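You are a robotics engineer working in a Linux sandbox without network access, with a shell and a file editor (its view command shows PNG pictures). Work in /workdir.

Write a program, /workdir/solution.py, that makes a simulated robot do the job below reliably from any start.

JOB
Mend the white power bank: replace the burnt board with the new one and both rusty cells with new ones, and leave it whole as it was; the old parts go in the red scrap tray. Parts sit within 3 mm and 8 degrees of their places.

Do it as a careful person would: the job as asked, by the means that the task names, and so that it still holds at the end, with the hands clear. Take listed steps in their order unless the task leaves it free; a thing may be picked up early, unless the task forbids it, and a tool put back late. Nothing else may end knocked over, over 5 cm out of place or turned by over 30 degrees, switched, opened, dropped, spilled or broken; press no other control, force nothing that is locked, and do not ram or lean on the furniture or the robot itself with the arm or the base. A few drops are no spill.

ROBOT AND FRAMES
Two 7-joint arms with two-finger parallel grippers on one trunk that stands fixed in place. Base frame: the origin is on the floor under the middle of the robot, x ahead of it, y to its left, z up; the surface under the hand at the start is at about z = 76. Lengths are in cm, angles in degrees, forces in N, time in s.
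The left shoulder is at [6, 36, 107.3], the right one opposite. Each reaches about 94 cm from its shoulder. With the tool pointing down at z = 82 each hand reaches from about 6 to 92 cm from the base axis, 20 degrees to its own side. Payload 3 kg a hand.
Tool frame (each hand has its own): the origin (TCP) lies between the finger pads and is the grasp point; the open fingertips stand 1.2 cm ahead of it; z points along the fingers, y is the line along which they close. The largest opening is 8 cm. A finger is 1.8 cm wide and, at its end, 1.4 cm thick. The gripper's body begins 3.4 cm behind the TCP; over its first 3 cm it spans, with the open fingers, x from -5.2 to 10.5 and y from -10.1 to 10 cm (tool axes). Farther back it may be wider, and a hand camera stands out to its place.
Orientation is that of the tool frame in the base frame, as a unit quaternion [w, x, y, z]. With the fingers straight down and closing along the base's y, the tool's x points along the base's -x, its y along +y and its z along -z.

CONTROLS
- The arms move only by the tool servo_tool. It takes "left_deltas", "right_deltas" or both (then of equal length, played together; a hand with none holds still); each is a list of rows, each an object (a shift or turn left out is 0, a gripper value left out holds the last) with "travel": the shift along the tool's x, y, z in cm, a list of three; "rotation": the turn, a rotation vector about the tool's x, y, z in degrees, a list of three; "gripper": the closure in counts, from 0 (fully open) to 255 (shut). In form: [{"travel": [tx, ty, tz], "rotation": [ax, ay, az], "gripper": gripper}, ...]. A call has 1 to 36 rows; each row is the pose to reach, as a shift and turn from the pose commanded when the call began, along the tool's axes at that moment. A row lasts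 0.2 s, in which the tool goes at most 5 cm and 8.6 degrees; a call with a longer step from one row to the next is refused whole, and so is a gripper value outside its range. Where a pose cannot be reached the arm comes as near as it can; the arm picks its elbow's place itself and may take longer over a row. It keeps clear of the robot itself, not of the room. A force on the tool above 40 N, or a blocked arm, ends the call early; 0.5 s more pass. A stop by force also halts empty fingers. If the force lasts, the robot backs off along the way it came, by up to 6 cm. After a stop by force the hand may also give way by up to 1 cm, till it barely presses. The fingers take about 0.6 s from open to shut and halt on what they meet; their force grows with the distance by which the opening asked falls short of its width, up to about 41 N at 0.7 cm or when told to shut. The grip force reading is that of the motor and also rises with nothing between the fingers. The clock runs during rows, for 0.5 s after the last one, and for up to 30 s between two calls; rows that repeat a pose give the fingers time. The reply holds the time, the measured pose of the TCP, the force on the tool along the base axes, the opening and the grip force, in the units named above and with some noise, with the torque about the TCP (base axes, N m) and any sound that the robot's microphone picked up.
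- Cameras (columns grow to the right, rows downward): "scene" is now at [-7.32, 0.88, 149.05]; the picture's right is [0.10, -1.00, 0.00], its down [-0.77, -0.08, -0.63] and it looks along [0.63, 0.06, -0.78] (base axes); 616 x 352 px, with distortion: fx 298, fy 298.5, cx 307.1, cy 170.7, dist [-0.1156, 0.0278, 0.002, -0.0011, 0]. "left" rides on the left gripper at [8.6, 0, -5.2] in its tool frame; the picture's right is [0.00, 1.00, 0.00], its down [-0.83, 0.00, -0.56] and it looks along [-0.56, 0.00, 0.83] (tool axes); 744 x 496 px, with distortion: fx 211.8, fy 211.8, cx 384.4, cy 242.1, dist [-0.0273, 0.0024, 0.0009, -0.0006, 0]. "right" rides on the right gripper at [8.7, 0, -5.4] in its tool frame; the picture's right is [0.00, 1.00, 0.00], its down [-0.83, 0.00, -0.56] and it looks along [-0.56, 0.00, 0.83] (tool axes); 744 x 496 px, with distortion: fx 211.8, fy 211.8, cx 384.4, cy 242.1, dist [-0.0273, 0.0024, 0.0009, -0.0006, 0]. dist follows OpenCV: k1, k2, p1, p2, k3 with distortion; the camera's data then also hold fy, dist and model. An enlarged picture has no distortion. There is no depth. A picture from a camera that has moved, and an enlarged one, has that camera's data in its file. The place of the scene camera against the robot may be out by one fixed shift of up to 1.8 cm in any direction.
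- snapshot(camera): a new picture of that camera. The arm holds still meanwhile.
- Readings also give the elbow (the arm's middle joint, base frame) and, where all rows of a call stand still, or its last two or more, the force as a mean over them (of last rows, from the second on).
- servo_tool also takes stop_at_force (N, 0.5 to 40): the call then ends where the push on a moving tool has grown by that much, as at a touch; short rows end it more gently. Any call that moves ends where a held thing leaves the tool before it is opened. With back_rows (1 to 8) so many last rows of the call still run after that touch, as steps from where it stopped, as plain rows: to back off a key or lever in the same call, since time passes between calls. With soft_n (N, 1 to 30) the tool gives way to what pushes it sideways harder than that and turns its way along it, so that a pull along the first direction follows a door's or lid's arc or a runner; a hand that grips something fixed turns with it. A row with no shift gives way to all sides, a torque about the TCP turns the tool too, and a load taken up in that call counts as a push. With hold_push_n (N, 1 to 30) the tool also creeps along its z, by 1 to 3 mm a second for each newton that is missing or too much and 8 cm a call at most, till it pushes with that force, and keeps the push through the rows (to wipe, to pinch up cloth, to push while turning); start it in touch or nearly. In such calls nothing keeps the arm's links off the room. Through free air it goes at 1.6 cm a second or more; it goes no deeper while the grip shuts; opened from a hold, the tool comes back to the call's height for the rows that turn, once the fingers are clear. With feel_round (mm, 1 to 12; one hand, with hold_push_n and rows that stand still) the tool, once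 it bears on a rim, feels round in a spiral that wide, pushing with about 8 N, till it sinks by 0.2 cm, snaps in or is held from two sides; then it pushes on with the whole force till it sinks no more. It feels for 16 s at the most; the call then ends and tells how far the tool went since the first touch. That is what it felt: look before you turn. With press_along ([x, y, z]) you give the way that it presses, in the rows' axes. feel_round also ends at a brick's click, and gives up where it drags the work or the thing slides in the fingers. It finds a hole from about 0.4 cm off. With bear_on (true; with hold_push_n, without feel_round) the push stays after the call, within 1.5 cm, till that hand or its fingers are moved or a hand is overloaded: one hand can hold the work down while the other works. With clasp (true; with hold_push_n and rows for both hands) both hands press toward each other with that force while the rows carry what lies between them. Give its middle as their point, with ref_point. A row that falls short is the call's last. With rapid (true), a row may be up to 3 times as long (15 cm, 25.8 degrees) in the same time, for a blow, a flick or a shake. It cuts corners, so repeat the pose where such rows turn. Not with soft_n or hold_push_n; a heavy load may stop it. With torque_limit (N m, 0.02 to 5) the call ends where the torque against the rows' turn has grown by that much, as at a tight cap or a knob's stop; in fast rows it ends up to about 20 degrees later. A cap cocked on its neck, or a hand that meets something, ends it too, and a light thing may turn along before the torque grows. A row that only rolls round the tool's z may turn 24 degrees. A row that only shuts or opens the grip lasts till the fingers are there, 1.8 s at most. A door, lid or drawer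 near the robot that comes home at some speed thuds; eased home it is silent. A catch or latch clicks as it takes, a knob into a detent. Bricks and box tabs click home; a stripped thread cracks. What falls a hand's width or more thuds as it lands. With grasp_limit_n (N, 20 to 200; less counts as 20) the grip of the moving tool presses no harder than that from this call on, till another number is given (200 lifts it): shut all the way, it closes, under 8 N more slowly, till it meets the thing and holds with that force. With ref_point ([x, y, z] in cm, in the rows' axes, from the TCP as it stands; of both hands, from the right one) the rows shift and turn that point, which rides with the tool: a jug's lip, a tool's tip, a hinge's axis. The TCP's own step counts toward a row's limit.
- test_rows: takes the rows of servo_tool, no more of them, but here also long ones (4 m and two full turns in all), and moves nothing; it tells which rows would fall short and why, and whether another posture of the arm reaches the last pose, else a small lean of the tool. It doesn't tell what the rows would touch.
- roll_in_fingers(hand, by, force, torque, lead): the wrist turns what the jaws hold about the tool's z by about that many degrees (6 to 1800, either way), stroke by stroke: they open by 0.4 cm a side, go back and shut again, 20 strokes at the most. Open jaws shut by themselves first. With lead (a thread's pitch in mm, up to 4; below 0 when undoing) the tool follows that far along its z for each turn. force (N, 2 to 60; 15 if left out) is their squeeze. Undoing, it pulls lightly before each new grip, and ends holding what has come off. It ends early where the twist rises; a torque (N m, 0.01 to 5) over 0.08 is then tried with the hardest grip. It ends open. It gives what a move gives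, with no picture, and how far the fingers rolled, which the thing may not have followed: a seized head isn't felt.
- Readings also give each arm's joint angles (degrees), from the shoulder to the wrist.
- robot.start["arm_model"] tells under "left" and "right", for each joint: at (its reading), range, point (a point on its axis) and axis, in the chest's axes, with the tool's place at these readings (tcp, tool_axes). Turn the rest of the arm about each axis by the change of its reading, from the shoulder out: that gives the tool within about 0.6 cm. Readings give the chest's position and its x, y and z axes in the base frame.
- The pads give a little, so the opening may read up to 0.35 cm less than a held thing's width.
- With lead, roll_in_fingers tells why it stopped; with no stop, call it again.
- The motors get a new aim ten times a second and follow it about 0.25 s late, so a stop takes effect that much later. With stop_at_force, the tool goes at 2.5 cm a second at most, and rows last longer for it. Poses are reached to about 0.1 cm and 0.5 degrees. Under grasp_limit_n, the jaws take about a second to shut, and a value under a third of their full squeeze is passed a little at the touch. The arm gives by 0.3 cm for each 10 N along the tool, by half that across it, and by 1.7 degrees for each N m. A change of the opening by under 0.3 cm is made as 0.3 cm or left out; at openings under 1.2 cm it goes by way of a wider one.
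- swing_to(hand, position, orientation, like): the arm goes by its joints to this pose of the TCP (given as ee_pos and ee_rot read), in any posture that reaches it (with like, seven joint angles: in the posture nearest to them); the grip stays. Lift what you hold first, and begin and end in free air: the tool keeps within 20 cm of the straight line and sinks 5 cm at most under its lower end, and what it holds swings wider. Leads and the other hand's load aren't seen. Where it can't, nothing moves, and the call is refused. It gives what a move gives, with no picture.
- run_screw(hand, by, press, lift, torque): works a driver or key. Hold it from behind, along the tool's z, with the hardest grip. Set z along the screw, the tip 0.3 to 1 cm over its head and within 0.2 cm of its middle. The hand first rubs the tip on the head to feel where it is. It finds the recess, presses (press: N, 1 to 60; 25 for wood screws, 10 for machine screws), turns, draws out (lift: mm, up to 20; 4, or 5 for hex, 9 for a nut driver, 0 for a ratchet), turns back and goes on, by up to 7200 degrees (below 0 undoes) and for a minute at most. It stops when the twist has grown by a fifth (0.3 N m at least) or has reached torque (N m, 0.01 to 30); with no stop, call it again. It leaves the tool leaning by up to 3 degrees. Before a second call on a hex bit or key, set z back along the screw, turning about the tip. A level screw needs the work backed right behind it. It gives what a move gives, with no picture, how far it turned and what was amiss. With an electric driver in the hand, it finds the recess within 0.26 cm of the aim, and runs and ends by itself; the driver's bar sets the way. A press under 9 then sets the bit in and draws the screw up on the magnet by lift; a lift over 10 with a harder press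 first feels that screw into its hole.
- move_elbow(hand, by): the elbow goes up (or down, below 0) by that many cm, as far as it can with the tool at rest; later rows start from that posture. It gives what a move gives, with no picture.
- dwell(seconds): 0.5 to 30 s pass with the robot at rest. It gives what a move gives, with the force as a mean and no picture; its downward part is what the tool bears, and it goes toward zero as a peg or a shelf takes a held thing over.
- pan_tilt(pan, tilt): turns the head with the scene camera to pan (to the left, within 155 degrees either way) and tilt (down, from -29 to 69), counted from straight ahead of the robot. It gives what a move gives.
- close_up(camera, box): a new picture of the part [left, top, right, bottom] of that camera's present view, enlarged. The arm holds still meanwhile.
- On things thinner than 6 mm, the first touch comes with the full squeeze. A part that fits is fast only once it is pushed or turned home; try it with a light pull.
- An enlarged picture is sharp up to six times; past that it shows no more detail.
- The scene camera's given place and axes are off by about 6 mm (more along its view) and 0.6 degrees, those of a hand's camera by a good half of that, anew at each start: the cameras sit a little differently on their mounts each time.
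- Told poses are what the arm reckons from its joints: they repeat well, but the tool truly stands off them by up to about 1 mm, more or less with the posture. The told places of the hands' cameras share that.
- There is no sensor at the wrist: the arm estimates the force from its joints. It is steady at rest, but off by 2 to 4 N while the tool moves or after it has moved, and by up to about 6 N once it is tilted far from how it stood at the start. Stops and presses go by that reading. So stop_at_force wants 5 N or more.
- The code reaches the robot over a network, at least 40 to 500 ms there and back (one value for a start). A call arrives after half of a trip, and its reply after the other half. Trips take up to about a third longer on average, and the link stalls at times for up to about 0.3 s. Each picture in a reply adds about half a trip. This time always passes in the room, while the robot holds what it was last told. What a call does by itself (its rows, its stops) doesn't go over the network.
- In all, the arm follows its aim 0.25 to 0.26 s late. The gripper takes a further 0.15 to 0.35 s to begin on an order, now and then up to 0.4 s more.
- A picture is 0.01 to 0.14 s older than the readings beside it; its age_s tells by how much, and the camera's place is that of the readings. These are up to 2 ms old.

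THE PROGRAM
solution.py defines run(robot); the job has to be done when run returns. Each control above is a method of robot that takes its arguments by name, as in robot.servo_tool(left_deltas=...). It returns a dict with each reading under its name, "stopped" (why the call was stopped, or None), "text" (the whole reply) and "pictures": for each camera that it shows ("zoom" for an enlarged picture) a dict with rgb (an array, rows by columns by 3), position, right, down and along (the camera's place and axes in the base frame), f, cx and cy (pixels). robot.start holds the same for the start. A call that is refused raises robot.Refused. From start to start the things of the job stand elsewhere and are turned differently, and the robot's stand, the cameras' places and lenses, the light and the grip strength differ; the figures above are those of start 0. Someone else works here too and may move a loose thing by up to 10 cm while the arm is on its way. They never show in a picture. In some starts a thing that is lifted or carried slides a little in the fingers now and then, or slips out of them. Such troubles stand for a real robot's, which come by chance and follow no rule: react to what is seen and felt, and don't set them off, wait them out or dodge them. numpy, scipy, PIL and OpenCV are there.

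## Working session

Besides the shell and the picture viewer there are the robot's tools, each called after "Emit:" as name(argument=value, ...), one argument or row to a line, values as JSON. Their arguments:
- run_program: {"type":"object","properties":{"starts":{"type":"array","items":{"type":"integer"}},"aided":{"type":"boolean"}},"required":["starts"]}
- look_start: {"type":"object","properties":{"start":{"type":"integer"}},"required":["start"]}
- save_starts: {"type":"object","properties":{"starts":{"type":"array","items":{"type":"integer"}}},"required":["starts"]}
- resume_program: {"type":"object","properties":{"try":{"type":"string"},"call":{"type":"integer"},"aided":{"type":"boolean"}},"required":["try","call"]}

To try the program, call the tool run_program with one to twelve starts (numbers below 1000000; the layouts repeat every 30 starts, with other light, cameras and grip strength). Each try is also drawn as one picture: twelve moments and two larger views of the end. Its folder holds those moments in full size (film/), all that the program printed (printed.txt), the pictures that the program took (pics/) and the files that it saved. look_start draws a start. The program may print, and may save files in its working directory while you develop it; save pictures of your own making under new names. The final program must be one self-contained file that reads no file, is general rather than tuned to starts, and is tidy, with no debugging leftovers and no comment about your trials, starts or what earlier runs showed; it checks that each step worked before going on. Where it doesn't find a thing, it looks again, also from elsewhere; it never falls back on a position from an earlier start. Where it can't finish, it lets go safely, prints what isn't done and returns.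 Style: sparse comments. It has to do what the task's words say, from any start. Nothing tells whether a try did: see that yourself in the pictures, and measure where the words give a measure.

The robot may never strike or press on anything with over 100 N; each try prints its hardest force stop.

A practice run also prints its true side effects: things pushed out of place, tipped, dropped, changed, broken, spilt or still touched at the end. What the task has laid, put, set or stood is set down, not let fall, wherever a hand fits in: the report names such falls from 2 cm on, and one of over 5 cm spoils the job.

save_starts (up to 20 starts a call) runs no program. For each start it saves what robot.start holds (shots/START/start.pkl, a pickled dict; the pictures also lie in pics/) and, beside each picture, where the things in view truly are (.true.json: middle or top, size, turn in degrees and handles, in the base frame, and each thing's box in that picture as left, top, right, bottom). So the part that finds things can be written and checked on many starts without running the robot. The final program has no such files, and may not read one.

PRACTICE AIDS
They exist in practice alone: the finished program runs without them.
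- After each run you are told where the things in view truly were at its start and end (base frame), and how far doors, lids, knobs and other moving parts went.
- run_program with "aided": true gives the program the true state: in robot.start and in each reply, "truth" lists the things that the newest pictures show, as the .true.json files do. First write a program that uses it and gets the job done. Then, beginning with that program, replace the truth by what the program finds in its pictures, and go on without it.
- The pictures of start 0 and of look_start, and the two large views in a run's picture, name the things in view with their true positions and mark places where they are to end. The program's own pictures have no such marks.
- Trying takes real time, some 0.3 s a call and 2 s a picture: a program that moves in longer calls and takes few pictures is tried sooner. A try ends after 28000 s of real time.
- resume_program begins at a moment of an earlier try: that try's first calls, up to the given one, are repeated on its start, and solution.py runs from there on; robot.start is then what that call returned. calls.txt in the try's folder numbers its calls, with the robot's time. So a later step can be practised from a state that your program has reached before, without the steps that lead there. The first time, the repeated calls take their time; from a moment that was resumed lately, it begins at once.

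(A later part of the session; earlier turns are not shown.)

```bash
cd /workdir && cat dev/p3_vision.py dev/p4_arm.py
```

```text
# ---------------------------------------------------------------- pictures

def camera_pose(picture):
    axes = np.c_[picture['right'], picture['down'], picture['along']]
    return pose(picture['position'], Rotation.from_matrix(axes).as_matrix())


class View:
    def __init__(self, picture, T=None, blockers=()):
        self.f, self.centre = picture['f'], np.array([picture['cx'], picture['cy']], float)
        self.T = camera_pose(picture) if T is None else T
        self.blockers = list(blockers)
        self.rgb = np.ascontiguousarray(picture['rgb'])
        if picture.get('dist') is not None:
            K = np.array([[self.f, 0, self.centre[0]], [0, picture['fy'], self.centre[1]], [0, 0, 1]])
            self.rgb = cv2.undistort(self.rgb, K, np.array(picture['dist'], float))
        self.size = np.array(self.rgb.shape[1::-1])
        self.masks, self.weight = {}, 1.0
        self.screen = np.broadcast_to(0, self.rgb.shape[:2])  # points lower than this are hidden

    def soft(self):
        return cv2.GaussianBlur(16 * np.sqrt(self.rgb.astype(np.float32)), (0, 0), 0.7)

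    def project(self, Q):
        return Q[..., :2] / np.maximum(Q[..., 2:], 0.5) * self.f + self.centre

    def pixels(self, P):
        return self.project(apply(inv(self.T), P))

    def inside(self, u, margin=0):
        return ((u >= margin) & (u <= self.size - 1 - margin)).all(-1)

    def index(self, u):
        return tuple(u[..., k].clip(0, self.size[k] - 1).round().astype(int) for k in (1, 0))

    def paint(self, shapes):
        """An image of (points, value) pairs, the later ones on top."""
        image = np.zeros(self.rgb.shape[:2], np.float32)
        for P, value in shapes:
            u = self.pixels(P).clip(-5000, 5000)
            cv2.fillConvexPoly(image, cv2.convexHull(u.round().astype(np.int32)), float(value))
        return cv2.dilate(image, np.ones((7, 7), np.uint8))

    def logs(self):
        return np.log((self.soft() / 16) ** 2 + 6)

    def grain(self):
        grey = self.soft().mean(2)
        fine = np.sqrt(cv2.GaussianBlur((grey - cv2.GaussianBlur(grey, (0, 0), 1.5)) ** 2, (0, 0), 1.5))
        return np.log(fine + np.median(fine))

    def change(self, earlier, look):
        lens = np.array([[self.f, 0, self.centre[0]], [0, self.f, self.centre[1]], [0, 0, 1]])
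        warp = lens @ (inv(self.T) @ earlier.T)[:3, :3] @ inv(lens)
        change = cv2.GaussianBlur(look(self) - cv2.warpPerspective(look(earlier), warp, self.size), (0, 0), 1)
        return change - np.median(change, (0, 1))

    def without(self, shapes, earlier, speckled):
        """The view without what the shapes hide and what an earlier view from the same place showed."""
        view = copy.copy(self)
        view.screen, view.masks, view.weight = self.paint(shapes), {}, np.nan if speckled else 1.0
        for other in earlier:
            if norm(untwist(inv(other.T) @ self.T)) < 1:
                change = self.change(other, View.logs)
                hue = cv2.morphologyEx(np.ptp(change, axis=2), cv2.MORPH_OPEN, np.ones((5, 5)))
                if speckled:
                    view.weight = np.maximum(ramp(hue, 0.2, 0.32), ramp(self.change(other, View.grain), 0.2, 0.55))
                else:
                    view.weight = np.maximum(ramp(hue, 0.12, 0.24), ramp(abs(change[..., 1]), 0.3, 0.5))
        return view

    def mask(self, colour):
        """How much each pixel has this colour; NaN where the hand is in the way."""
        if colour not in self.masks:
            hidden = self.paint((apply(T, solid.corners), 1) for solids, T in self.blockers for solid in solids)
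            shown = self.weight * colour(*self.logs().transpose(2, 0, 1))
            self.masks[colour] = np.where(hidden, np.nan, shown).astype(np.float32)
        return self.masks[colour]

    def read(self, image, P):
        u = self.pixels(P).astype(np.float32)
        return cv2.remap(image, u[..., 0], u[..., 1], cv2.INTER_LINEAR, borderValue=(np.nan,) * 4)


# ---------------------------------------------------------------- finding things by colour

def shade(views, colour, P, doubt=0.5):
    """Mean of a colour at the points P over the views that see them."""
    total, count = np.zeros((2,) + P.shape[:-1])
    for view in views:
        u = view.pixels(P)
        pixel = view.index(u)
        value = view.mask(colour)[pixel]
        seen = view.inside(u) & np.isfinite(value) & (P[..., 2] > view.screen[pixel])
        total += np.where(seen, value, 0)
        count += seen
    return total / np.maximum(count, doubt)


def likeness(kind, views, poses):
    score = 0
    for colour, points, weight in kind.probes:
        score = score + weight * shade(views, colour, apply(poses, points), min(2, len(views))).mean(1)
    return score


def resting(kind, rest, v):
    """Poses for rows of (x, y, height of the lowest point, tilt about x, tilt about y, heading)."""
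    T = twist(v * [0, 0, 0, 1, 1, 0]) @ twist(v * [0, 0, 0, 0, 0, 1]) @ rest @ pose(-kind.middle)
    corners = np.concatenate([solid.corners for solid in kind.solids])
    T[:, 2, 3] = BENCH + v[:, 2] - (T[:, 2, :3] @ corners.T).min(1)
    T[:, :2, 3] += v[:, :2]
    return T


def find(kind, views, places, loose=True):
    """The pose near one of the places (x, y, height over the bench) that best fits the colours, and its score."""
    best = (-1, None)
    for rest in kind.rests:
        likely = places
        if loose:
            height = apply(resting(kind, rest, np.zeros((1, 6)))[0], kind.core)[:, 2].mean()
            likely = places[shade(views, kind.colour, places + (0, 0, height), min(2, len(views))) > 0.3]
        if len(likely) == 0:
            continue
        count = int(np.clip(6 * len(likely), 3000, 20000))
        tilts = random.normal(size=(count, 2)) * random.choice((0, 15 * loose), (count, 1))
        v = np.c_[likely[random.integers(len(likely), size=count)], tilts, random.uniform(-180, 180, count)]
        for scale in np.geomspace(1, 0.08, 10):
            v[:, 2] = v[:, 2].clip(0)
            score = likeness(kind, views, resting(kind, rest, v)) - 0.002 * norm(v[:, 3:5]) - 0.02 * v[:, 2].clip(0, 3)
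            order = np.argsort(-score)[:int(15 + 100 * scale)]
            best = max(best, (score[order[0]], resting(kind, rest, v[order[:1]])[0]), key=lambda pair: pair[0])
            v = v[order[random.integers(len(order), size=800)]]
            v += scale * random.normal(size=v.shape) * [0.5, 0.5, 0.4 * loose, 8 * loose, 8 * loose, 12]
    return best


def traces(view, T):
    """What tells a board's ends apart: the fine print on its face, less what looks the same both ways round."""
    P = grid(np.linspace(-3.85, 3.85, 193), np.linspace(-1, 1, 51), (0.14,)).reshape(193, 51, 3)
    face = view.read(view.mask(brightness), apply(T, P))
    face = cv2.GaussianBlur(face, (0, 0), 1) - cv2.GaussianBlur(face, (0, 0), 2.5)
    return np.nan_to_num(face - face[::-1, ::-1]) * (abs(P[..., 1]) > 0.5) * (abs(P[..., 0]) > 2.7)


def agreement(old, new):
    """From -1, the other way round, to 1, the same way round."""
    return cv2.matchTemplate(np.pad(new, 1), old, cv2.TM_CCORR_NORMED).mean()


# ---------------------------------------------------------------- fitting models to edges

def rims(view, solids, T, blockers):
    """Visible points on the edges of solids that lie at T in the camera's frame, and the edges' directions."""
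    eye, points, ways = inv(T)[:3, 3], [np.zeros((0, 3))], [np.zeros((0, 3))]
    for solid in solids:
        a, b = solid.edges(eye)
        if solid.seen and len(a):
            length = norm(view.project(apply(T, b)) - view.project(apply(T, a))).clip(1e-6, 900)
            ends = np.cumsum(length)
            along = np.arange(3, ends[-1], 6)
            k = np.searchsorted(ends, along)
            P = b[k] - (b - a)[k] * ((ends[k] - along) / length[k])[:, None]
            shown = view.inside(view.project(apply(T, P)), 4)
            for other in solids:
                if other is not solid and not other.mark:
                    shown &= ~other.hides(eye, P, -0.01)
            points.append(P[shown])
            ways.append(unit(b - a)[k][shown])
    P, D = np.concatenate(points), np.concatenate(ways)
    for others, there in [*blockers, *view.blockers]:
        camera = inv(there) @ view.T
        for other in others:
            if not other.mark:
                shown = ~other.hides(camera[:3, 3], apply(camera @ T, P), 0.03)
                P, D = P[shown], D[shown]
    return P, D


def profiles(view, u, normal, reach):
    """Strength and exact place of the picture's edges along each normal."""
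    steps = np.arange(-reach - 1, reach + 2)
    at = (u[:, None] + normal[:, None] * steps[:, None]).astype(np.float32)
    soft = view.soft()
    gx, gy = (cv2.remap(cv2.Sobel(soft, -1, dx, 1 - dx, scale=1 / 8), at[..., 0], at[..., 1], cv2.INTER_CUBIC)
              for dx in (1, 0))
    nx, ny = normal.T[:, :, None, None]
    across, along = norm(gx * nx + gy * ny), norm(gx * ny - gy * nx)
    a, b, c = across[:, :-2], across[:, 1:-1], across[:, 2:]
    peak = (b >= a) & (b > c) & (b > 1.2) & (b > 2 * along[:, 1:-1])
    return np.where(peak, b / (b + 3), 0), steps[1:-1] + np.where(peak, (a - c) / (a - 2 * b + c - 1e-6) / 2, 0)


def hunt(J, strength, start):
    """The step (in spreads) that lays most model edges on edges of the picture."""
    count, reach = len(J), strength.shape[1] // 2
    cloud = start * random.normal(size=(2500, J.shape[1]))
    cloud[0] = 0
    for blur in np.geomspace(max(reach / 12, 1.5), 1.0, 7):
        table = np.tanh(ndimage.gaussian_filter1d(strength, blur, mode='constant') * blur * 2.5)
        at = (cloud @ J.T + reach + 0.5).clip(0, 2 * reach).astype(int)
        score = table[np.arange(count), at].mean(1) - 0.002 * (cloud ** 2).sum(1)
        kept = cloud[np.argsort(-score)[:40]]
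        scatter = inv(J.T @ J / count / (0.6 * blur) ** 2 + np.eye(J.shape[1]) / (0.4 * start) ** 2)
        cloud = kept[random.integers(40, size=1000)]
        cloud = np.r_[kept, cloud + random.normal(size=cloud.shape) @ np.linalg.cholesky(scatter).T]
    return kept[0]


def fit(scene, spread, blockers=()):
    """Fits x, where scene(x) lists (view, solids, their pose in the camera's frame).

    Returns x and, for each item, the share of the model's edges that the picture shows.
    """
    spread = np.array(spread, float)
    x = np.zeros(len(spread))
    for start in (1, 0.25, 0, 0):
        items = scene(x * spread)
        moved = [scene((x + 1e-3 * step) * spread) for step in np.eye(len(x))]
        found = []
        for i, (view, solids, T) in enumerate(items):
            P, D = rims(view, solids, T, blockers)
            u = view.project(apply(T, P))
            normal = unit(view.project(apply(T, P + 0.01 * D)) - u)[:, ::-1] * [1, -1]
            J = np.array([((view.project(apply(other[i][2], P)) - u) * normal).sum(1) for other in moved]).T * 1e3
            found.append((view, u, normal, J))
        J = np.concatenate([item[3] for item in found])
        if len(J) < 30:
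            return x * spread, np.zeros(len(items))
        reach = int(min(5 + 2.5 * start * norm(J).max(), 200))
        strength, place = map(np.concatenate, zip(*[profiles(*item[:3], reach) for item in found if len(item[1])]))
        telling = (J @ inv(J.T @ J + 50 * np.eye(len(x))) * J).sum(1)
        some = random.choice(len(J), 600, p=telling / telling.sum())
        step = hunt(J[some], strength[some], start) if start else np.zeros(len(x))
        for blur in (2, 1.5, 1, 0.8, 0.8):
            off = place - (J @ step)[:, None]
            weight = strength * np.exp(-0.5 * (off / blur) ** 2)
            pick = np.arange(len(J)), weight.argmax(1)
            off, weight = off[pick], weight[pick]
            step = step + np.linalg.solve(J.T * weight @ J + 4 * np.eye(len(x)), J.T * weight @ off - 4 * (x + step))
        x = x + step
    hits = np.split((abs(off) < 1.3) & (weight > 0), np.cumsum([len(item[1]) for item in found])[:-1])
    return x * spread, np.array([hit.sum() / max(len(hit), 20) for hit in hits])


def fit_pose(views, solids, T, centre, spread, blockers=(), axes=np.eye(4)):
    """Refines the pose T; the spread counts along the given axes and about the centre.

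    The arm's readings are not exact, so each view but the last may shift a little.
    """
    frame = pose(centre, axes[:3, :3])

    def moved(x):
        return frame @ twist(x[:6]) @ inv(frame) @ T

    def scene(x):
        offsets = [*x[6:].reshape(-1, 2), (0, 0)]
        return [(view, solids, shift(*offset) @ inv(view.T) @ moved(x)) for view, offset in zip(views, offsets)]

    x, shares = fit(scene, [*spread] + [0.05, 0.05] * (len(views) - 1), blockers)
    return moved(x), shares.min()


# ---------------------------------------------------------------- an arm

def spin_of(T):
    Q = T @ DOWN
    return np.degrees(np.arctan2(Q[..., 1, 0] - Q[..., 0, 1], Q[..., 0, 0] + Q[..., 1, 1]))


def tool_pose(x, y, z, tilt_x=0.0, tilt_y=0.0, spin=0.0):
    return shift(x, y, z) @ turn(tilt_x, tilt_y) @ turn(z=spin) @ DOWN


def row(v):
    return {'travel': v[:3].tolist(), 'rotation': v[3:].tolist()}


class Arm:
    def __init__(self, robot, side):
        self.robot, self.side = robot, side
        self.sign = 1 if side == 'left' else -1
        self.shoulder = np.array([6, 36 * self.sign, 107.3])
        self.middle = -75 * self.sign
        self.rest = tool_pose(42, 48 * self.sign, 107)
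        self.read(robot.start)
        self.aim = self.at
        self.lens = robot.start['pictures'][side]
        self.mount = self.told_mount = inv(self.at) @ camera_pose(self.lens)
        self.load = self.grip = self.hold = self.first_hold = self.secure = None

    def read(self, reply):
        w, x, y, z = reply[self.side + '_ee_rot']
        self.at = pose(reply[self.side + '_ee_pos'], Rotation.from_quat([x, y, z, w]).as_matrix())
        self.width, self.elbow = reply[self.side + '_gripper_width'], reply[self.side + '_elbow']
        self.wound = abs(reply[self.side + '_joint angles'][2]) > 50
        self.stopped, self.text = reply.get('stopped'), reply.get('text', '')

    def span(self, T):
        """From shoulder to wrist; the arm is straight at 72."""
        axis = T[..., :3, 2]
        wrist = T[..., :3, 3] - 21 * axis - self.shoulder
        return norm(wrist - 8.8 * unit(wrist - axis * (wrist * axis).sum(-1, keepdims=True)))

    def strain(self, T):
        tilt, spin, span = 180 - lean(T), abs(wrap(spin_of(T) - self.middle)), self.span(T)
        to_other_arm = norm((T[..., :3, 3] - 21 * T[..., :3, 2] - self.shoulder * (1, -1, 1))[..., :2])
        cramp = np.maximum(span - 60, 34 - span).clip(0) + 2 * (26 - to_other_arm).clip(0)
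        cost = tilt / 15 + (spin / 80) ** 2 + (cramp / 4) ** 2
        return np.where((tilt < 57) & (spin < 135) & (span < 69), cost, np.inf)

    def within_reach(self, T, span):
        while self.span(T) > span:
            T = pose(0.3 * unit((self.shoulder - T[:3, 3]) * [1, 1, 0])) @ T
        return T

    def stance(self, T):
        """A tool pose as place, tilt from straight down, and spin counted round the wrist's middle."""
        tilt = unit(np.cross([0, 0, -1.0], T[:3, 2])) * (180 - lean(T))
        return np.r_[T[:3, 3], tilt[:2], self.middle + wrap(spin_of(T) - self.middle)]

    def path(self, poses, pace, swivel):
        stances, path = [self.stance(T) for T in poses], []
        for a, b in zip(stances, stances[1:]):
            d = b - a
            count = int(max(norm(d[:3]) / pace, (norm(d[3:5]) + abs(d[5])) / swivel)) + 1
            path += [tool_pose(*(a + d * k / count)) for k in range(1, count + 1)]
        return path

    def rows(self, path):
        return [row(untwist(inv(self.aim) @ T)) for T in path]

    def servo(self, rows, **options):
        self.read(self.robot.servo_tool(**{self.side + '_deltas': rows}, **options))
        self.aim = self.aim @ twist(np.r_[rows[-1]['travel'], rows[-1]['rotation']])
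        if self.stopped or 'hold_push_n' in options or self.miss(self.aim) > 0.8:
            self.aim = self.at
        if self.load:
            self.load.T = self.at @ self.hold

    def miss(self, T):
        v = untwist(inv(self.at) @ T)
        return max(norm(v[:3]), norm(v[3:]) / 8)

    def go(self, *goals, pace=4.5, touch=None):
        """Moves straight through the goals; False if a touch or anything else ended the move early."""
        options = {'stop_at_force': touch} if touch else {}
        path = self.path([self.aim, *goals], pace, 8)
        path += path[-1:] * 2
        for k in range(0, len(path), 21):
            self.servo(self.rows(path[k:k + 21]), **options)
            if self.stopped or self.miss(path[:k + 21][-1]) > 0.8:
                return False
        return True

    def settle(self, T):
        """The servo skips tiny steps, so each axis that is off steps away and comes back."""
        fine = np.array([0.03, 0.03, 0.15, 0.2, 0.2, 0.25])
        for _ in range(5):
            error = untwist(inv(self.at) @ T)
            wrong = abs(error) > fine
            if not wrong.any():
                break
            away = wrong * -np.sign(error) * np.repeat((0.16, 0.7), 3)
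            self.servo([row(away)] * 2 + [row(wrong * (error - 0.7 * error.clip(-fine, fine)))] * 4)

    def unwind(self):
        """The elbow drifts over many moves; at rest, in free air, the arm swings back to a plain posture."""
        x, y, z, w = Rotation.from_matrix(self.rest[:3, :3]).as_quat().tolist()
        with contextlib.suppress(self.robot.Refused):
            self.read(self.robot.swing_to(hand=self.side, position=self.rest[:3, 3].tolist(),
                                          orientation=[w, x, y, z], like=[0, -25, 0, 145, 0, 60, 0]))
            self.aim = self.at if self.stopped else self.rest

    def reaches(self, *goals):
        rows = self.rows(self.path([self.aim, *goals], 60, 60))
        return 'fall short' not in self.robot.test_rows(**{self.side + '_deltas': rows})['text']

    def jaws(self, width):
        self.servo([{**row(np.zeros(6)), 'gripper': int(round(255 * (1 - width / 8)))}] * 2)

    def close_up(self, box):
        picture = self.robot.close_up(camera=self.side, box=[int(v) for v in box])['pictures']['zoom']
        self.at = pose(self.at[:3, 3], (camera_pose(picture) @ inv(self.told_mount))[:3, :3])
        return View(picture, self.at @ self.mount, [(fingers(self.width), self.at)])

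    def look(self, P, border=12):
        """A picture that just takes in the points P."""
        Q = apply(inv(self.at @ self.mount), P)
        flat = Q[:, :2] / Q[:, 2:].clip(2)
        bend = 1 + self.lens['dist'][0] * (flat ** 2).sum(1, keepdims=True).clip(0, 3)
        u = flat * bend * self.lens['f'] + [self.lens['cx'], self.lens['cy']]
        size = np.array(self.lens['rgb'].shape[1::-1])
        u = u.clip(0, size)
        half = size / 2 * np.clip(((np.ptp(u, axis=0) + 2 * border) / size).max(), 0.18, 1)
        middle = ((u.min(0) + u.max(0)) / 2).clip(half, size - half)
        return self.close_up(np.r_[middle - half, middle + half])

    def overview(self):
        height, width = self.lens['rgb'].shape[:2]
        left = self.lens['cx'] - 0.37 * width
        view = self.close_up([left, 0, left + 0.74 * width, 0.74 * height])
        if self.load:
            view.blockers.append(self.load.body)
        return view

    def find_camera(self):
        """Learns from its own fingers where the camera really sits."""
        seen = []
        for width in (4, 1.4, 8):
            self.jaws(width)
            view = self.look(apply(self.at, grid((-1, 1), (-width / 2 - 1.5, width / 2 + 1.5), (-1, 1.3))), 25)
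            view.blockers = []
            seen.append((view, fingers(self.width)))

        def scene(x):
            return [(view, solids, inv(self.told_mount @ twist(x))) for view, solids in seen]

        fits = [fit(scene, [spread] * 3 + [0.3] * 3) for spread in (0.3, 0.45, 0.6)]
        x, shares = max(fits, key=lambda result: result[1].sum())
        self.mount = self.told_mount @ twist(x)
        return shares.min() > 0.5
```

```bash
cd /workdir && cat dev/p5_bench.py && sed -n 1,330p dev/p6_job.py
```

```text
# ---------------------------------------------------------------- the bench

class Bench:
    """Maps of the bench seen from above: where it is bare, and how high the clutter stands."""
    STEP, SHAPE = 0.25, (240, 400)
    MARGINS = ((0.25, 0, np.inf), (0.5, 0.1, 10), (1, 0.2, 4), (1.75, 0.3, 1.5))  # sideways, upward, cost

    def __init__(self, middle):
        self.middle = middle.copy()
        self.corner = middle - self.STEP * np.array(self.SHAPE) / 2
        self.places = self.corner + self.STEP * grid(*map(np.arange, self.SHAPE))
        self.tint = self.bare = None
        self.top = np.ones(self.SHAPE, bool)
        self.clutter = np.full(self.SHAPE, -np.inf)

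    def cells(self, P):
        return tuple(((P[..., :2] - self.corner) / self.STEP + 0.5).clip(0, np.array(self.SHAPE) - 1).astype(int).T)

    def widen(self, image, radius):
        size = 2 * int(np.ceil(radius / self.STEP)) + 1
        disc = cv2.getStructuringElement(cv2.MORPH_ELLIPSE, (size, size))
        return cv2.dilate(image.astype(np.float32), disc).astype(image.dtype)

    def distance(self, mask):
        return self.STEP * ndimage.distance_transform_edt(~mask)

    def stack(self, P):
        heights = np.full(self.SHAPE, -np.inf)
        np.maximum.at(heights, self.cells(P), P[:, 2])
        return heights

    def level(self, view, image, z):
        """The image laid on the level plane at height z."""
        lens = np.array([[view.f, 0, view.centre[0]], [0, view.f, view.centre[1]], [0, 0, 1]])
        plane = np.array([[0, self.STEP, self.corner[0]], [self.STEP, 0, self.corner[1]], [0, 0, z], [0, 0, 1]])
        return cv2.warpPerspective(image, lens @ inv(view.T)[:3] @ plane, self.SHAPE[::-1],
                                   flags=cv2.INTER_LINEAR | cv2.WARP_INVERSE_MAP, borderValue=(np.nan,) * 4)

    def relief(self, views):
        """Points where the edges of most pictures meet, each the best one along its lines of sight."""
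        greys = [cv2.GaussianBlur(view.mask(brightness), (0, 0), 0.6) for view in views]
        heights, accord = BENCH + np.arange(-0.6, 16, 0.3), []
        for z in heights:
            total, count = np.zeros((2,) + self.SHAPE, np.float32), np.zeros(self.SHAPE, np.float32)
            for view, grey in zip(views, greys):
                image = self.level(view, grey, z)
                slope = np.array([cv2.Sobel(image, -1, dx, 1 - dx, scale=1 / 8) for dx in (0, 1)])
                slope /= cv2.magnitude(*slope) + 2.5
                count += np.isfinite(slope[0])
                total += cv2.patchNaNs(slope, 0)
            accord.append(cv2.blur(cv2.magnitude(*total) / (count + 5), (3, 3)))
        accord = np.array(accord)
        level, *cell = np.nonzero((accord > 0.3) & (accord == ndimage.maximum_filter1d(accord, 5, 0)))
        P, score = np.c_[self.corner + self.STEP * np.transpose(cell), heights[level]], accord[(level, *cell)]
        wins, seen, through = np.zeros((3, len(P)))
        for view, grey in zip(views, greys):
            u = view.pixels(P)
            pixel = view.index(u)
            shown = view.inside(u) & np.isfinite(grey[pixel])
            best = np.zeros_like(grey)
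            np.maximum.at(best, pixel, score * shown)
            wins += shown & (score > 0.95 * cv2.dilate(best, np.ones((3, 3)))[pixel])
            seen += shown
            wood = self.wooden(view.mask(warmth), view.mask(greenness))
            through += shown & ndimage.binary_erosion(wood, iterations=3)[pixel]
        P = P[(wins > 0.35 * (seen + 2)) & (through < 1) & (seen > 4)]
        P = P[cKDTree(P).query_ball_point(P, 1.0, return_length=True) > 6]
        tree = cKDTree(P)
        cluster = connected_components(tree.sparse_distance_matrix(tree, 1.5, output_type='coo_matrix'))[1]
        return P[(np.bincount(cluster)[cluster] > 25) | (P[:, 2] < BENCH + 4)]

    def wooden(self, warm, greenish):
        return np.hypot(warm - self.tint[0], greenish - self.tint[1]) < 0.6 * norm(self.tint)

    def chart(self, views, things):
        tint = np.ma.median(np.ma.masked_invalid(
            [[self.level(view, view.mask(colour), BENCH) for colour in (warmth, greenness)] for view in views]), 0)
        self.tint = np.ma.median(tint[:, 40:160].reshape(2, -1), 1).filled()
        self.bare = ndimage.binary_opening(self.wooden(*tint.filled(np.nan)), iterations=3)
        self.top = np.maximum.accumulate(self.bare, axis=0)
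        known = np.isfinite(self.stack(np.concatenate([thing.points for thing in things])))
        counts = (self.distance(~self.top) > 1.5) & (self.distance(~self.bare) < 0.8) & (self.distance(known) > 0.8)
        self.clutter = np.where(counts, self.stack(self.relief(views)), -np.inf)
        self.clutter[self.clutter < BENCH + 1] = -np.inf

    def heights(self, P):
        """The heights of the clutter and the points P, grown by each margin."""
        tops = np.maximum(self.clutter, self.stack(P)).clip(0)
        return [(self.widen(tops, wide) + high).clip(BENCH + 0.1) for wide, high, _ in self.MARGINS]

    def crowding(self, heights, P):
        cells = self.cells(P)
        return next((cost for tops, (_, _, cost) in zip(heights, self.MARGINS) if (P[:, 2] < tops[cells]).any()), 0)


# ---------------------------------------------------------------- the job

SURVEY = ((-7, 30), (4, 24), (-3, 16), (8, 11), (-8, 5), (2, -1))
SHARE = 0.45  # of a model's edges that a picture has to show
CRUISE = BENCH + 8.7
SAG = 2.2  # room under a load for it to slide in the fingers


def upright(T, point):
    """T stood straight about one of its points."""
    return pose(apply(T, point)) @ turn(z=heading(T)) @ pose(-np.asarray(point, float))


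def level_with(T, other):
    return raised(T, other[2, 3] - T[2, 3])


def off_floor(G, most, floor=BENCH):
    """Tool poses raised a little where the fingers would touch what lies under them."""
    return pose((floor + 0.2 - apply(G, TIPS)[..., 2].min(-1, keepdims=True)).clip(0, most) * (0, 0, 1)) @ G


def gripping(T, grip, floor=BENCH):
    G = T @ grip.pose
    return off_floor(pose(G[..., :3, 3], (turn(z=grip.skew) @ G)[..., :3, :3]), 0.9, floor)


def squared(hold, grip):
    """The flat pads centre and straighten what they hold."""
    return twist(untwist(hold @ grip.pose) * [1, 0, 1, 0, 1, 0]) @ inv(grip.pose)


def apart(A, B, length, angle):
    v = untwist(inv(A) @ B)
    return norm(v[:3]) > length or norm(v[3:]) > angle


class Job:
    def __init__(self, robot):
        self.robot = robot
        self.arms = [Arm(robot, side) for side in ('right', 'left')]
        self.arm = self.bench = self.old_traces = None
        self.bank = Thing('power bank', BANK, 'mounted', shift())
        self.shell = Thing('shell', SHELL, 'mounted', shift(z=SHELL_SEAT))
        self.burnt = Thing('burnt board', BURNT, 'mounted', shift(z=BOARD_SEAT))
        self.spacer = Thing('spacer', SPACER, 'mounted', shift(z=SPACER_SEAT))
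        self.slots = [Thing('cell', CELL, 'mounted', shift(x, 0, CELL_SEAT)) for x in SLOTS]
        self.tray = Thing('scrap tray', TRAY)
        self.cells = [Thing('new cell', CELL) for _ in range(2)]
        self.board = Thing('new board', BOARD, seat=self.burnt.seat)
        self.things = [self.bank, self.shell, self.burnt, self.spacer, *self.slots, self.tray, *self.cells, self.board]
        self.rusty, self.first_views, self.felt, self.litter = [], [], [], np.zeros((0, 3))

    def others(self, *without):
        return [thing for thing in self.things if thing.T is not None and thing not in without]

    def at_bank(self, thing):
        return norm(thing.centre[:2] - self.bank.T[:2, 3]) < 4.5

    def heights(self, *without):
        P = [thing.points for thing in self.others(*without)] + self.felt
        if self.tray.T is not None:
            P.append(apply(self.tray.T, self.litter))
        return self.bench.heights(np.concatenate(P))

    # ------------------------------------------------------------ moving about

    def use(self, arm):
        for other in self.arms:
            if other.wound or other is not arm and other.miss(other.rest) > 1:
                self.arm = other
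                self.hover(other.rest)
                other.unwind()
        self.arm = arm

    def hover(self, T, above=0.0):
        """Travels to a place over T, high enough to clear everything on the way."""
        arm = self.arm
        T, lift = raised(T, above), BENCH
        if self.bench:
            tops, bodies = self.heights(arm.load)[-1] + 0.7, [(hand(arm.width), 0)]
            floor = CRUISE if norm((T - arm.aim)[:2, 3]) > 7 else BENCH
            if arm.load:
                bodies.append((apply(arm.hold, arm.load.kind.skin), SAG))
            for step, (P, sag) in itertools.product([arm.aim, *arm.path([arm.aim, T], 1.5, 8)], bodies):
                Q = apply(step, P)
                lift = max(lift, step[2, 3] + ((tops[self.bench.cells(Q)] + sag).clip(floor) - Q[:, 2]).max())
        ends = [raised(end, max(0, min(lift, 108) - end[2, 3])) for end in (arm.aim, T)]
        if arm.elbow[2] < 112:
            arm.read(self.robot.move_elbow(hand=arm.side, by=10))
        if not all(arm.miss(end) < 0.3 or arm.go(end) for end in ends):
            self.check_grip()
            easy = tool_pose(48, 12 * arm.sign, 102, spin=arm.middle / 2)
            arm.go(level_with(arm.aim, easy))
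            if not arm.go(easy, level_with(T, easy), ends[1]):
                self.check_grip()
                raise Setback()

    def stand_over(self, point, height, spin):
        """Brings the hand to where its camera looks down on the point."""
        T = tool_pose(*point[:2], point[2] + height, spin=spin)
        self.hover(self.arm.within_reach(T @ shift(x=height / 5 - 7.5), 68))

    def ranked(self, arm, poses, costs, P, heights):
        """Yields the cost and number of the tool poses that are free, the cheapest first."""
        costs, waiting = costs + arm.strain(poses), []
        for k in np.argsort(costs)[:np.isfinite(costs).sum()]:
            while waiting and waiting[0][0] <= costs[k]:
                yield heapq.heappop(waiting)
            cost = costs[k] + self.bench.crowding(heights, apply(poses[k], P))
            if np.isfinite(cost):
                heapq.heappush(waiting, (cost, k))
        yield from sorted(waiting)

    def reachable(self, poses, ranked, before=()):
        """The number of the first of the ranked poses that the arm can get to."""
        failed = []
        for _, k in ranked:
            if all(apart(poses[k], T, 8, 25) for T in failed):
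                if self.arm.reaches(*before, raised(poses[k], 10), poses[k]):
                    return k
                failed.append(poses[k])
            if len(failed) == 4:
                break
        return None

    # ------------------------------------------------------------ finding things

    def find_bank(self):
        views = [View(picture) for picture in self.robot.start['pictures'].values()]
        for pan, tilt in ((0, 50), (25, 45), (-25, 45), (0, 62), (None, None)):
            score, self.bank.T = find(BANK, views, grid(np.arange(25., 90), np.arange(-45., 45), (0,)), loose=False)
            if score > 0.8:
                return
            if pan is None:
                raise Trouble('the power bank is not to be seen')
            self.use(None)
            self.robot.pan_tilt(pan=pan, tilt=tilt)
            views = [View(self.robot.snapshot(camera='scene')['pictures']['scene'])]

    def overviews(self, jitter):
        views, middle = [], self.bench.middle if self.bench else self.bank.T[:2, 3]
        for arm in sorted(self.arms, key=lambda arm: arm is not self.arm):
            self.use(arm)
            if not arm.load and arm.width < 7.5:
                arm.jaws(8)
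            for k, (dx, dy) in enumerate(SURVEY):
                x, y = middle + [dx + arm.sign, dy * arm.sign] + random.uniform(-jitter, jitter, 2)
                self.hover(arm.within_reach(tool_pose(x, y, 104 + 3 * (k % 2)), 66))
                views.append(arm.overview())
        self.use(next((arm for arm in self.arms if arm.load), self.arm))
        return views

    def masked(self, thing, views):
        """The views without the other things; a part out of the bank can only be where the bench has changed."""
        shapes = []
        for other in self.others(thing):
            bears = (other is self.tray or other.state == 'mounted') and other.kind.colour is not thing.kind.colour
            for P in (apply(other.T, solid.corners) for solid in other.kind.solids if not solid.mark):
                shapes.append((P, P[:, 2].max() if bears else 1000))
        shapes.sort(key=lambda shape: shape[0][:, 2].max())
        earlier = self.first_views if thing.kind in (SHELL, SPACER, BURNT, RUSTY) else ()
        return [view.without(shapes, earlier, thing.kind is RUSTY) for view in views]

    def places(self, thing):
        """Where a loose thing may be: on the bench, on something low, or on the vice and the bank."""
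        xy = self.bench.places[self.bench.distance(self.bench.top).ravel() < 4][::3]
        if thing.kind in (BURNT, RUSTY) and self.tray.T is not None:
            xy = xy[(abs((xy - self.tray.T[:2, 3]) @ self.tray.T[:2, :2]) > (7, 5.5)).any(1)]
        near = xy[norm(xy - self.bank.T[:2, 3]) < 8]
        heights = (0,) if thing is self.tray else np.arange(0, 12, 0.8)
        return np.concatenate([np.insert(xy if height < 2 else near, 2, height, 1) for height in heights])

    def spot(self, thing, views, before, bar):
        score, T = find(thing.kind, self.masked(thing, views), self.places(thing), thing is not self.tray)
        if score > bar:
            turned = before is not None and lean(T) < 45 and T[:3, 0] @ before[:3, 0] < 0
            thing.T = T @ turn(z=180 * turned)
            thing.rough = thing.kind is BOARD or lean(T) > 6

    def survey(self, lost=None):
        """Looks over the whole bench with both hands, and finds the loose things that are not where they were."""
        views, loose = [], [thing for thing in self.things if thing.state == 'loose']
        before = [thing.T for thing in loose]
        for jitter, bar in ((0, 0.95), (4, 0.8), (0, 0.7), (7, 0.6)):
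            newest = self.overviews(jitter)
            views = views[-len(newest):] + newest
            if not self.bench:
                self.bench, self.first_views = Bench(self.bank.T[:2, 3]), newest
                near = [*self.bank.T[:2, 3], 0] + grid((-1, 0, 1), (-1, 0, 1), (0,))
                self.bank.T = find(BANK, views, near, loose=False)[1]
                self.shell.T = self.bank.T @ self.shell.seat
            for thing in loose:
                if thing is lost or thing.T is None or likeness(thing.kind, newest, thing.T[None])[0] < 0.7:
                    thing.T = None
            for thing, T in zip(loose, before):
                if thing.T is None:
                    self.spot(thing, views, T, bar)
            missing = [thing.name for thing in loose if thing.T is None]
            if not missing:
                self.bench.chart(newest, self.others(self.arm.load))
                for view in newest:
                    view.masks.clear()
                return
        raise Trouble(f'the {missing[0]} is not to be found')

    def blockers(self, thing):
        return [other.body for other in self.others(thing) if other.state != 'loose']

    def refit(self, thing, views, spread, scales=(1, 2)):
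        """Fits a thing's model to the views; False if they do not show it there."""
        best, step = SHARE, None
        for scale in scales:
            T, share = fit_pose(views, thing.kind.solids, thing.T, thing.centre, np.multiply(spread, scale),
                                self.blockers(thing), thing.T)
            if share > best:
                best, step = share + 0.03, T @ inv(thing.T)
            if best > 0.75:
                break
        for other in self.others():
            if step is not None and (other is thing or thing is self.bank and other.state == 'mounted'):
                other.T = step @ other.T
        return step is not None

    def sight_bank(self, part):
        """Takes the bank's place anew, as this arm in this posture sees it."""
        view = self.arm.look(np.r_[apply(self.bank.T, hoop(5.3, 3.3, (3.2,))), part.points], 5)
        if not self.refit(self.bank, [view], (0.1, 0.1, 0.05, 0.1, 0.1, 0.3), (1, 3)):
            raise Lost(self.bank)
        return view

    def overlook_bank(self):
        """A view of the bank from across its row of cells."""
        if not (self.arm and self.arm.load):
            self.use(min(self.arms, key=lambda arm: arm.span(self.bank.T @ shift(z=20) @ DOWN)))
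        self.hover(tool_pose(*self.bank.T[:2, 3], 96, spin=heading(self.bank.T) % 180 - 90 + self.arm.middle / 3))
        view = self.arm.look(np.r_[self.bank.points, apply(self.bank.T @ self.shell.seat, SHELL.skin)])
        if not self.refit(self.bank, [view], (0.5, 0.5, 0.1, 0.1, 0.1, 2)):
            raise Trouble('the vice is not to be seen')
        return view

    def examine(self, thing, grip):
        """Finds a loose thing's exact pose from straight above and from over the grip; returns the views."""
        arm, views = self.arm, []
        for back in (6, 0):
            G = gripping(thing.T, grip, thing.floor)
            self.hover(arm.within_reach(pose(-back * G[:3, 0] * [1, 1, 0]) @ raised(G, 4), 69))
            views.append(arm.look(thing.points, 25))
            if not self.refit(thing, views, (0.4, 0.4, 0.4, 4, 4, 4), (1, 0.5, 1, 2)):
                raise Lost(thing)
        return views

    def choices(self, thing):
        """The poses of a thing that look alike and count alike."""
        T = thing.T
        if thing.kind.spins is ROUND and lean(T) > 45:
            T = T @ turn(z=np.degrees(np.arctan2(T[2, 1], T[2, 0])))
        if thing.state == 'mounted':
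            return T @ np.array([turn(z=spin) for spin in thing.kind.spins if spin % 180 == 0])
        return T @ np.array([turn(z=spin) for spin in thing.kind.spins])

    def orient(self, thing):
        """Takes a close look, and tells a board's ends by its traces and a lying cell's by its button."""
        poses = self.choices(thing)
        options = [(cost, arm, grip, T) for arm in self.arms for grip in thing.kind.grips
                   for cost, T in zip(arm.strain(gripping(poses, grip)) + 2 * grip.cost, poses)]
        _, arm, grip, thing.T = min(options, key=lambda option: option[0])
        self.use(arm)
        views = self.examine(thing, grip)
        if thing.kind is BOARD:
            if sum(agreement(self.old_traces, traces(view, thing.T)) for view in views) < 0:
                thing.T = thing.T @ turn(z=180)
        elif thing.kind is CELL and lean(thing.T) > 45 and not self.button_up(thing, views[1]):
            thing.T = thing.T @ shift(z=6.39) @ turn(y=180)
        thing.rough = False

    def button_up(self, thing, view):
        near = apply(inv(thing.T), view.T[:3, 3])[2] > 3.2
        ring = shade([view], green, apply(thing.T, hoop(0.6, 0.6, (6.39 * near,)))).mean()
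        return (ring > 0.5) == near

    def sight_tray(self):
        """Takes the tray's place anew; returns the view."""
        tray = self.tray
        tray.T = shift(*tray.T[:2, 3], BENCH) @ turn(z=heading(tray.T))
        view = self.arm.look(tray.points, 20)
        if not self.refit(tray, [view], (0.4, 0.4, 0.03, 0.1, 0.1, 2)):
            raise Lost(tray)
        return view

    def check_tray(self):
        """Maps what lies in the tray; returns by how many square centimetres that has grown."""
        self.stand_over(self.tray.centre, 14, self.arm.stance(self.arm.aim)[5])
        view = self.sight_tray()
        P = grid(np.arange(-25, 26) / 4, np.arange(-19, 20) / 4, (TRAY_FLOOR + 0.8,))
        floor = view.read(view.mask(redness), apply(self.tray.T, P).reshape(51, 39, 3))
        taken = floor < 0.3 * np.nanpercentile(floor, 70)
        before, self.litter = len(self.litter), P[ndimage.binary_opening(taken, np.ones((3, 3))).ravel()] + (0, 0, 1.1)
        return (len(self.litter) - before) / 16

    # ------------------------------------------------------------ places to put things

    def spots(self, thing, rest=UPRIGHT):
        """Bare places on the bench, away from the work that is still to be done."""
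        bench, middle, heights = self.bench, self.bank.T[:2, 3], self.heights(thing)
        tops = heights[-1]
        room = bench.distance(~ndimage.binary_closing(bench.bare, iterations=5) | (tops > BENCH + 0.5))
        tall = bench.distance(tops > BENCH + 4)
        v = grid(middle[0] + range(-20, 12, 2), middle[1] + range(-36, 37, 2), (0,), (0,), (0,), range(0, 360, 30))
        poses = resting(thing.kind, rest, v)
        cells = bench.cells(apply(poses, thing.kind.skin[::7]))
        room, tall = room[cells].min(0), tall[cells].min(0)
        costs = norm(v[:, :2] - middle) / 20 + (4 - room).clip(0) / 2 + (9 - tall).clip(0) / 3
        for other in self.others(thing):
            if other.state == 'loose':
                costs += ((20 if other is self.tray else 16) - norm(v[:, :2] - other.centre[:2])).clip(0) / 3
        if thing.kind.spins is not ROUND:
            costs += (wrap(v[:, 5] - heading(self.bank.T)) / 60) ** 2
        poses, costs = poses[room > 1.2], costs[room > 1.2]
        if rest is LYING:
            takes = gripping(poses, RIGHTING)
            costs += np.minimum(*[arm.strain(takes) for arm in self.arms])
            costs += [bench.crowding(heights, apply(G, RIGHTING.hand)) for G in takes]
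        return poses, costs

    def scrap_spots(self, thing):
        """Places in the tray, best along a wall; a cell may be let go with one end a little raised."""
        rests, headings = [(UPRIGHT, 0)], range(0, 360, 90)
```

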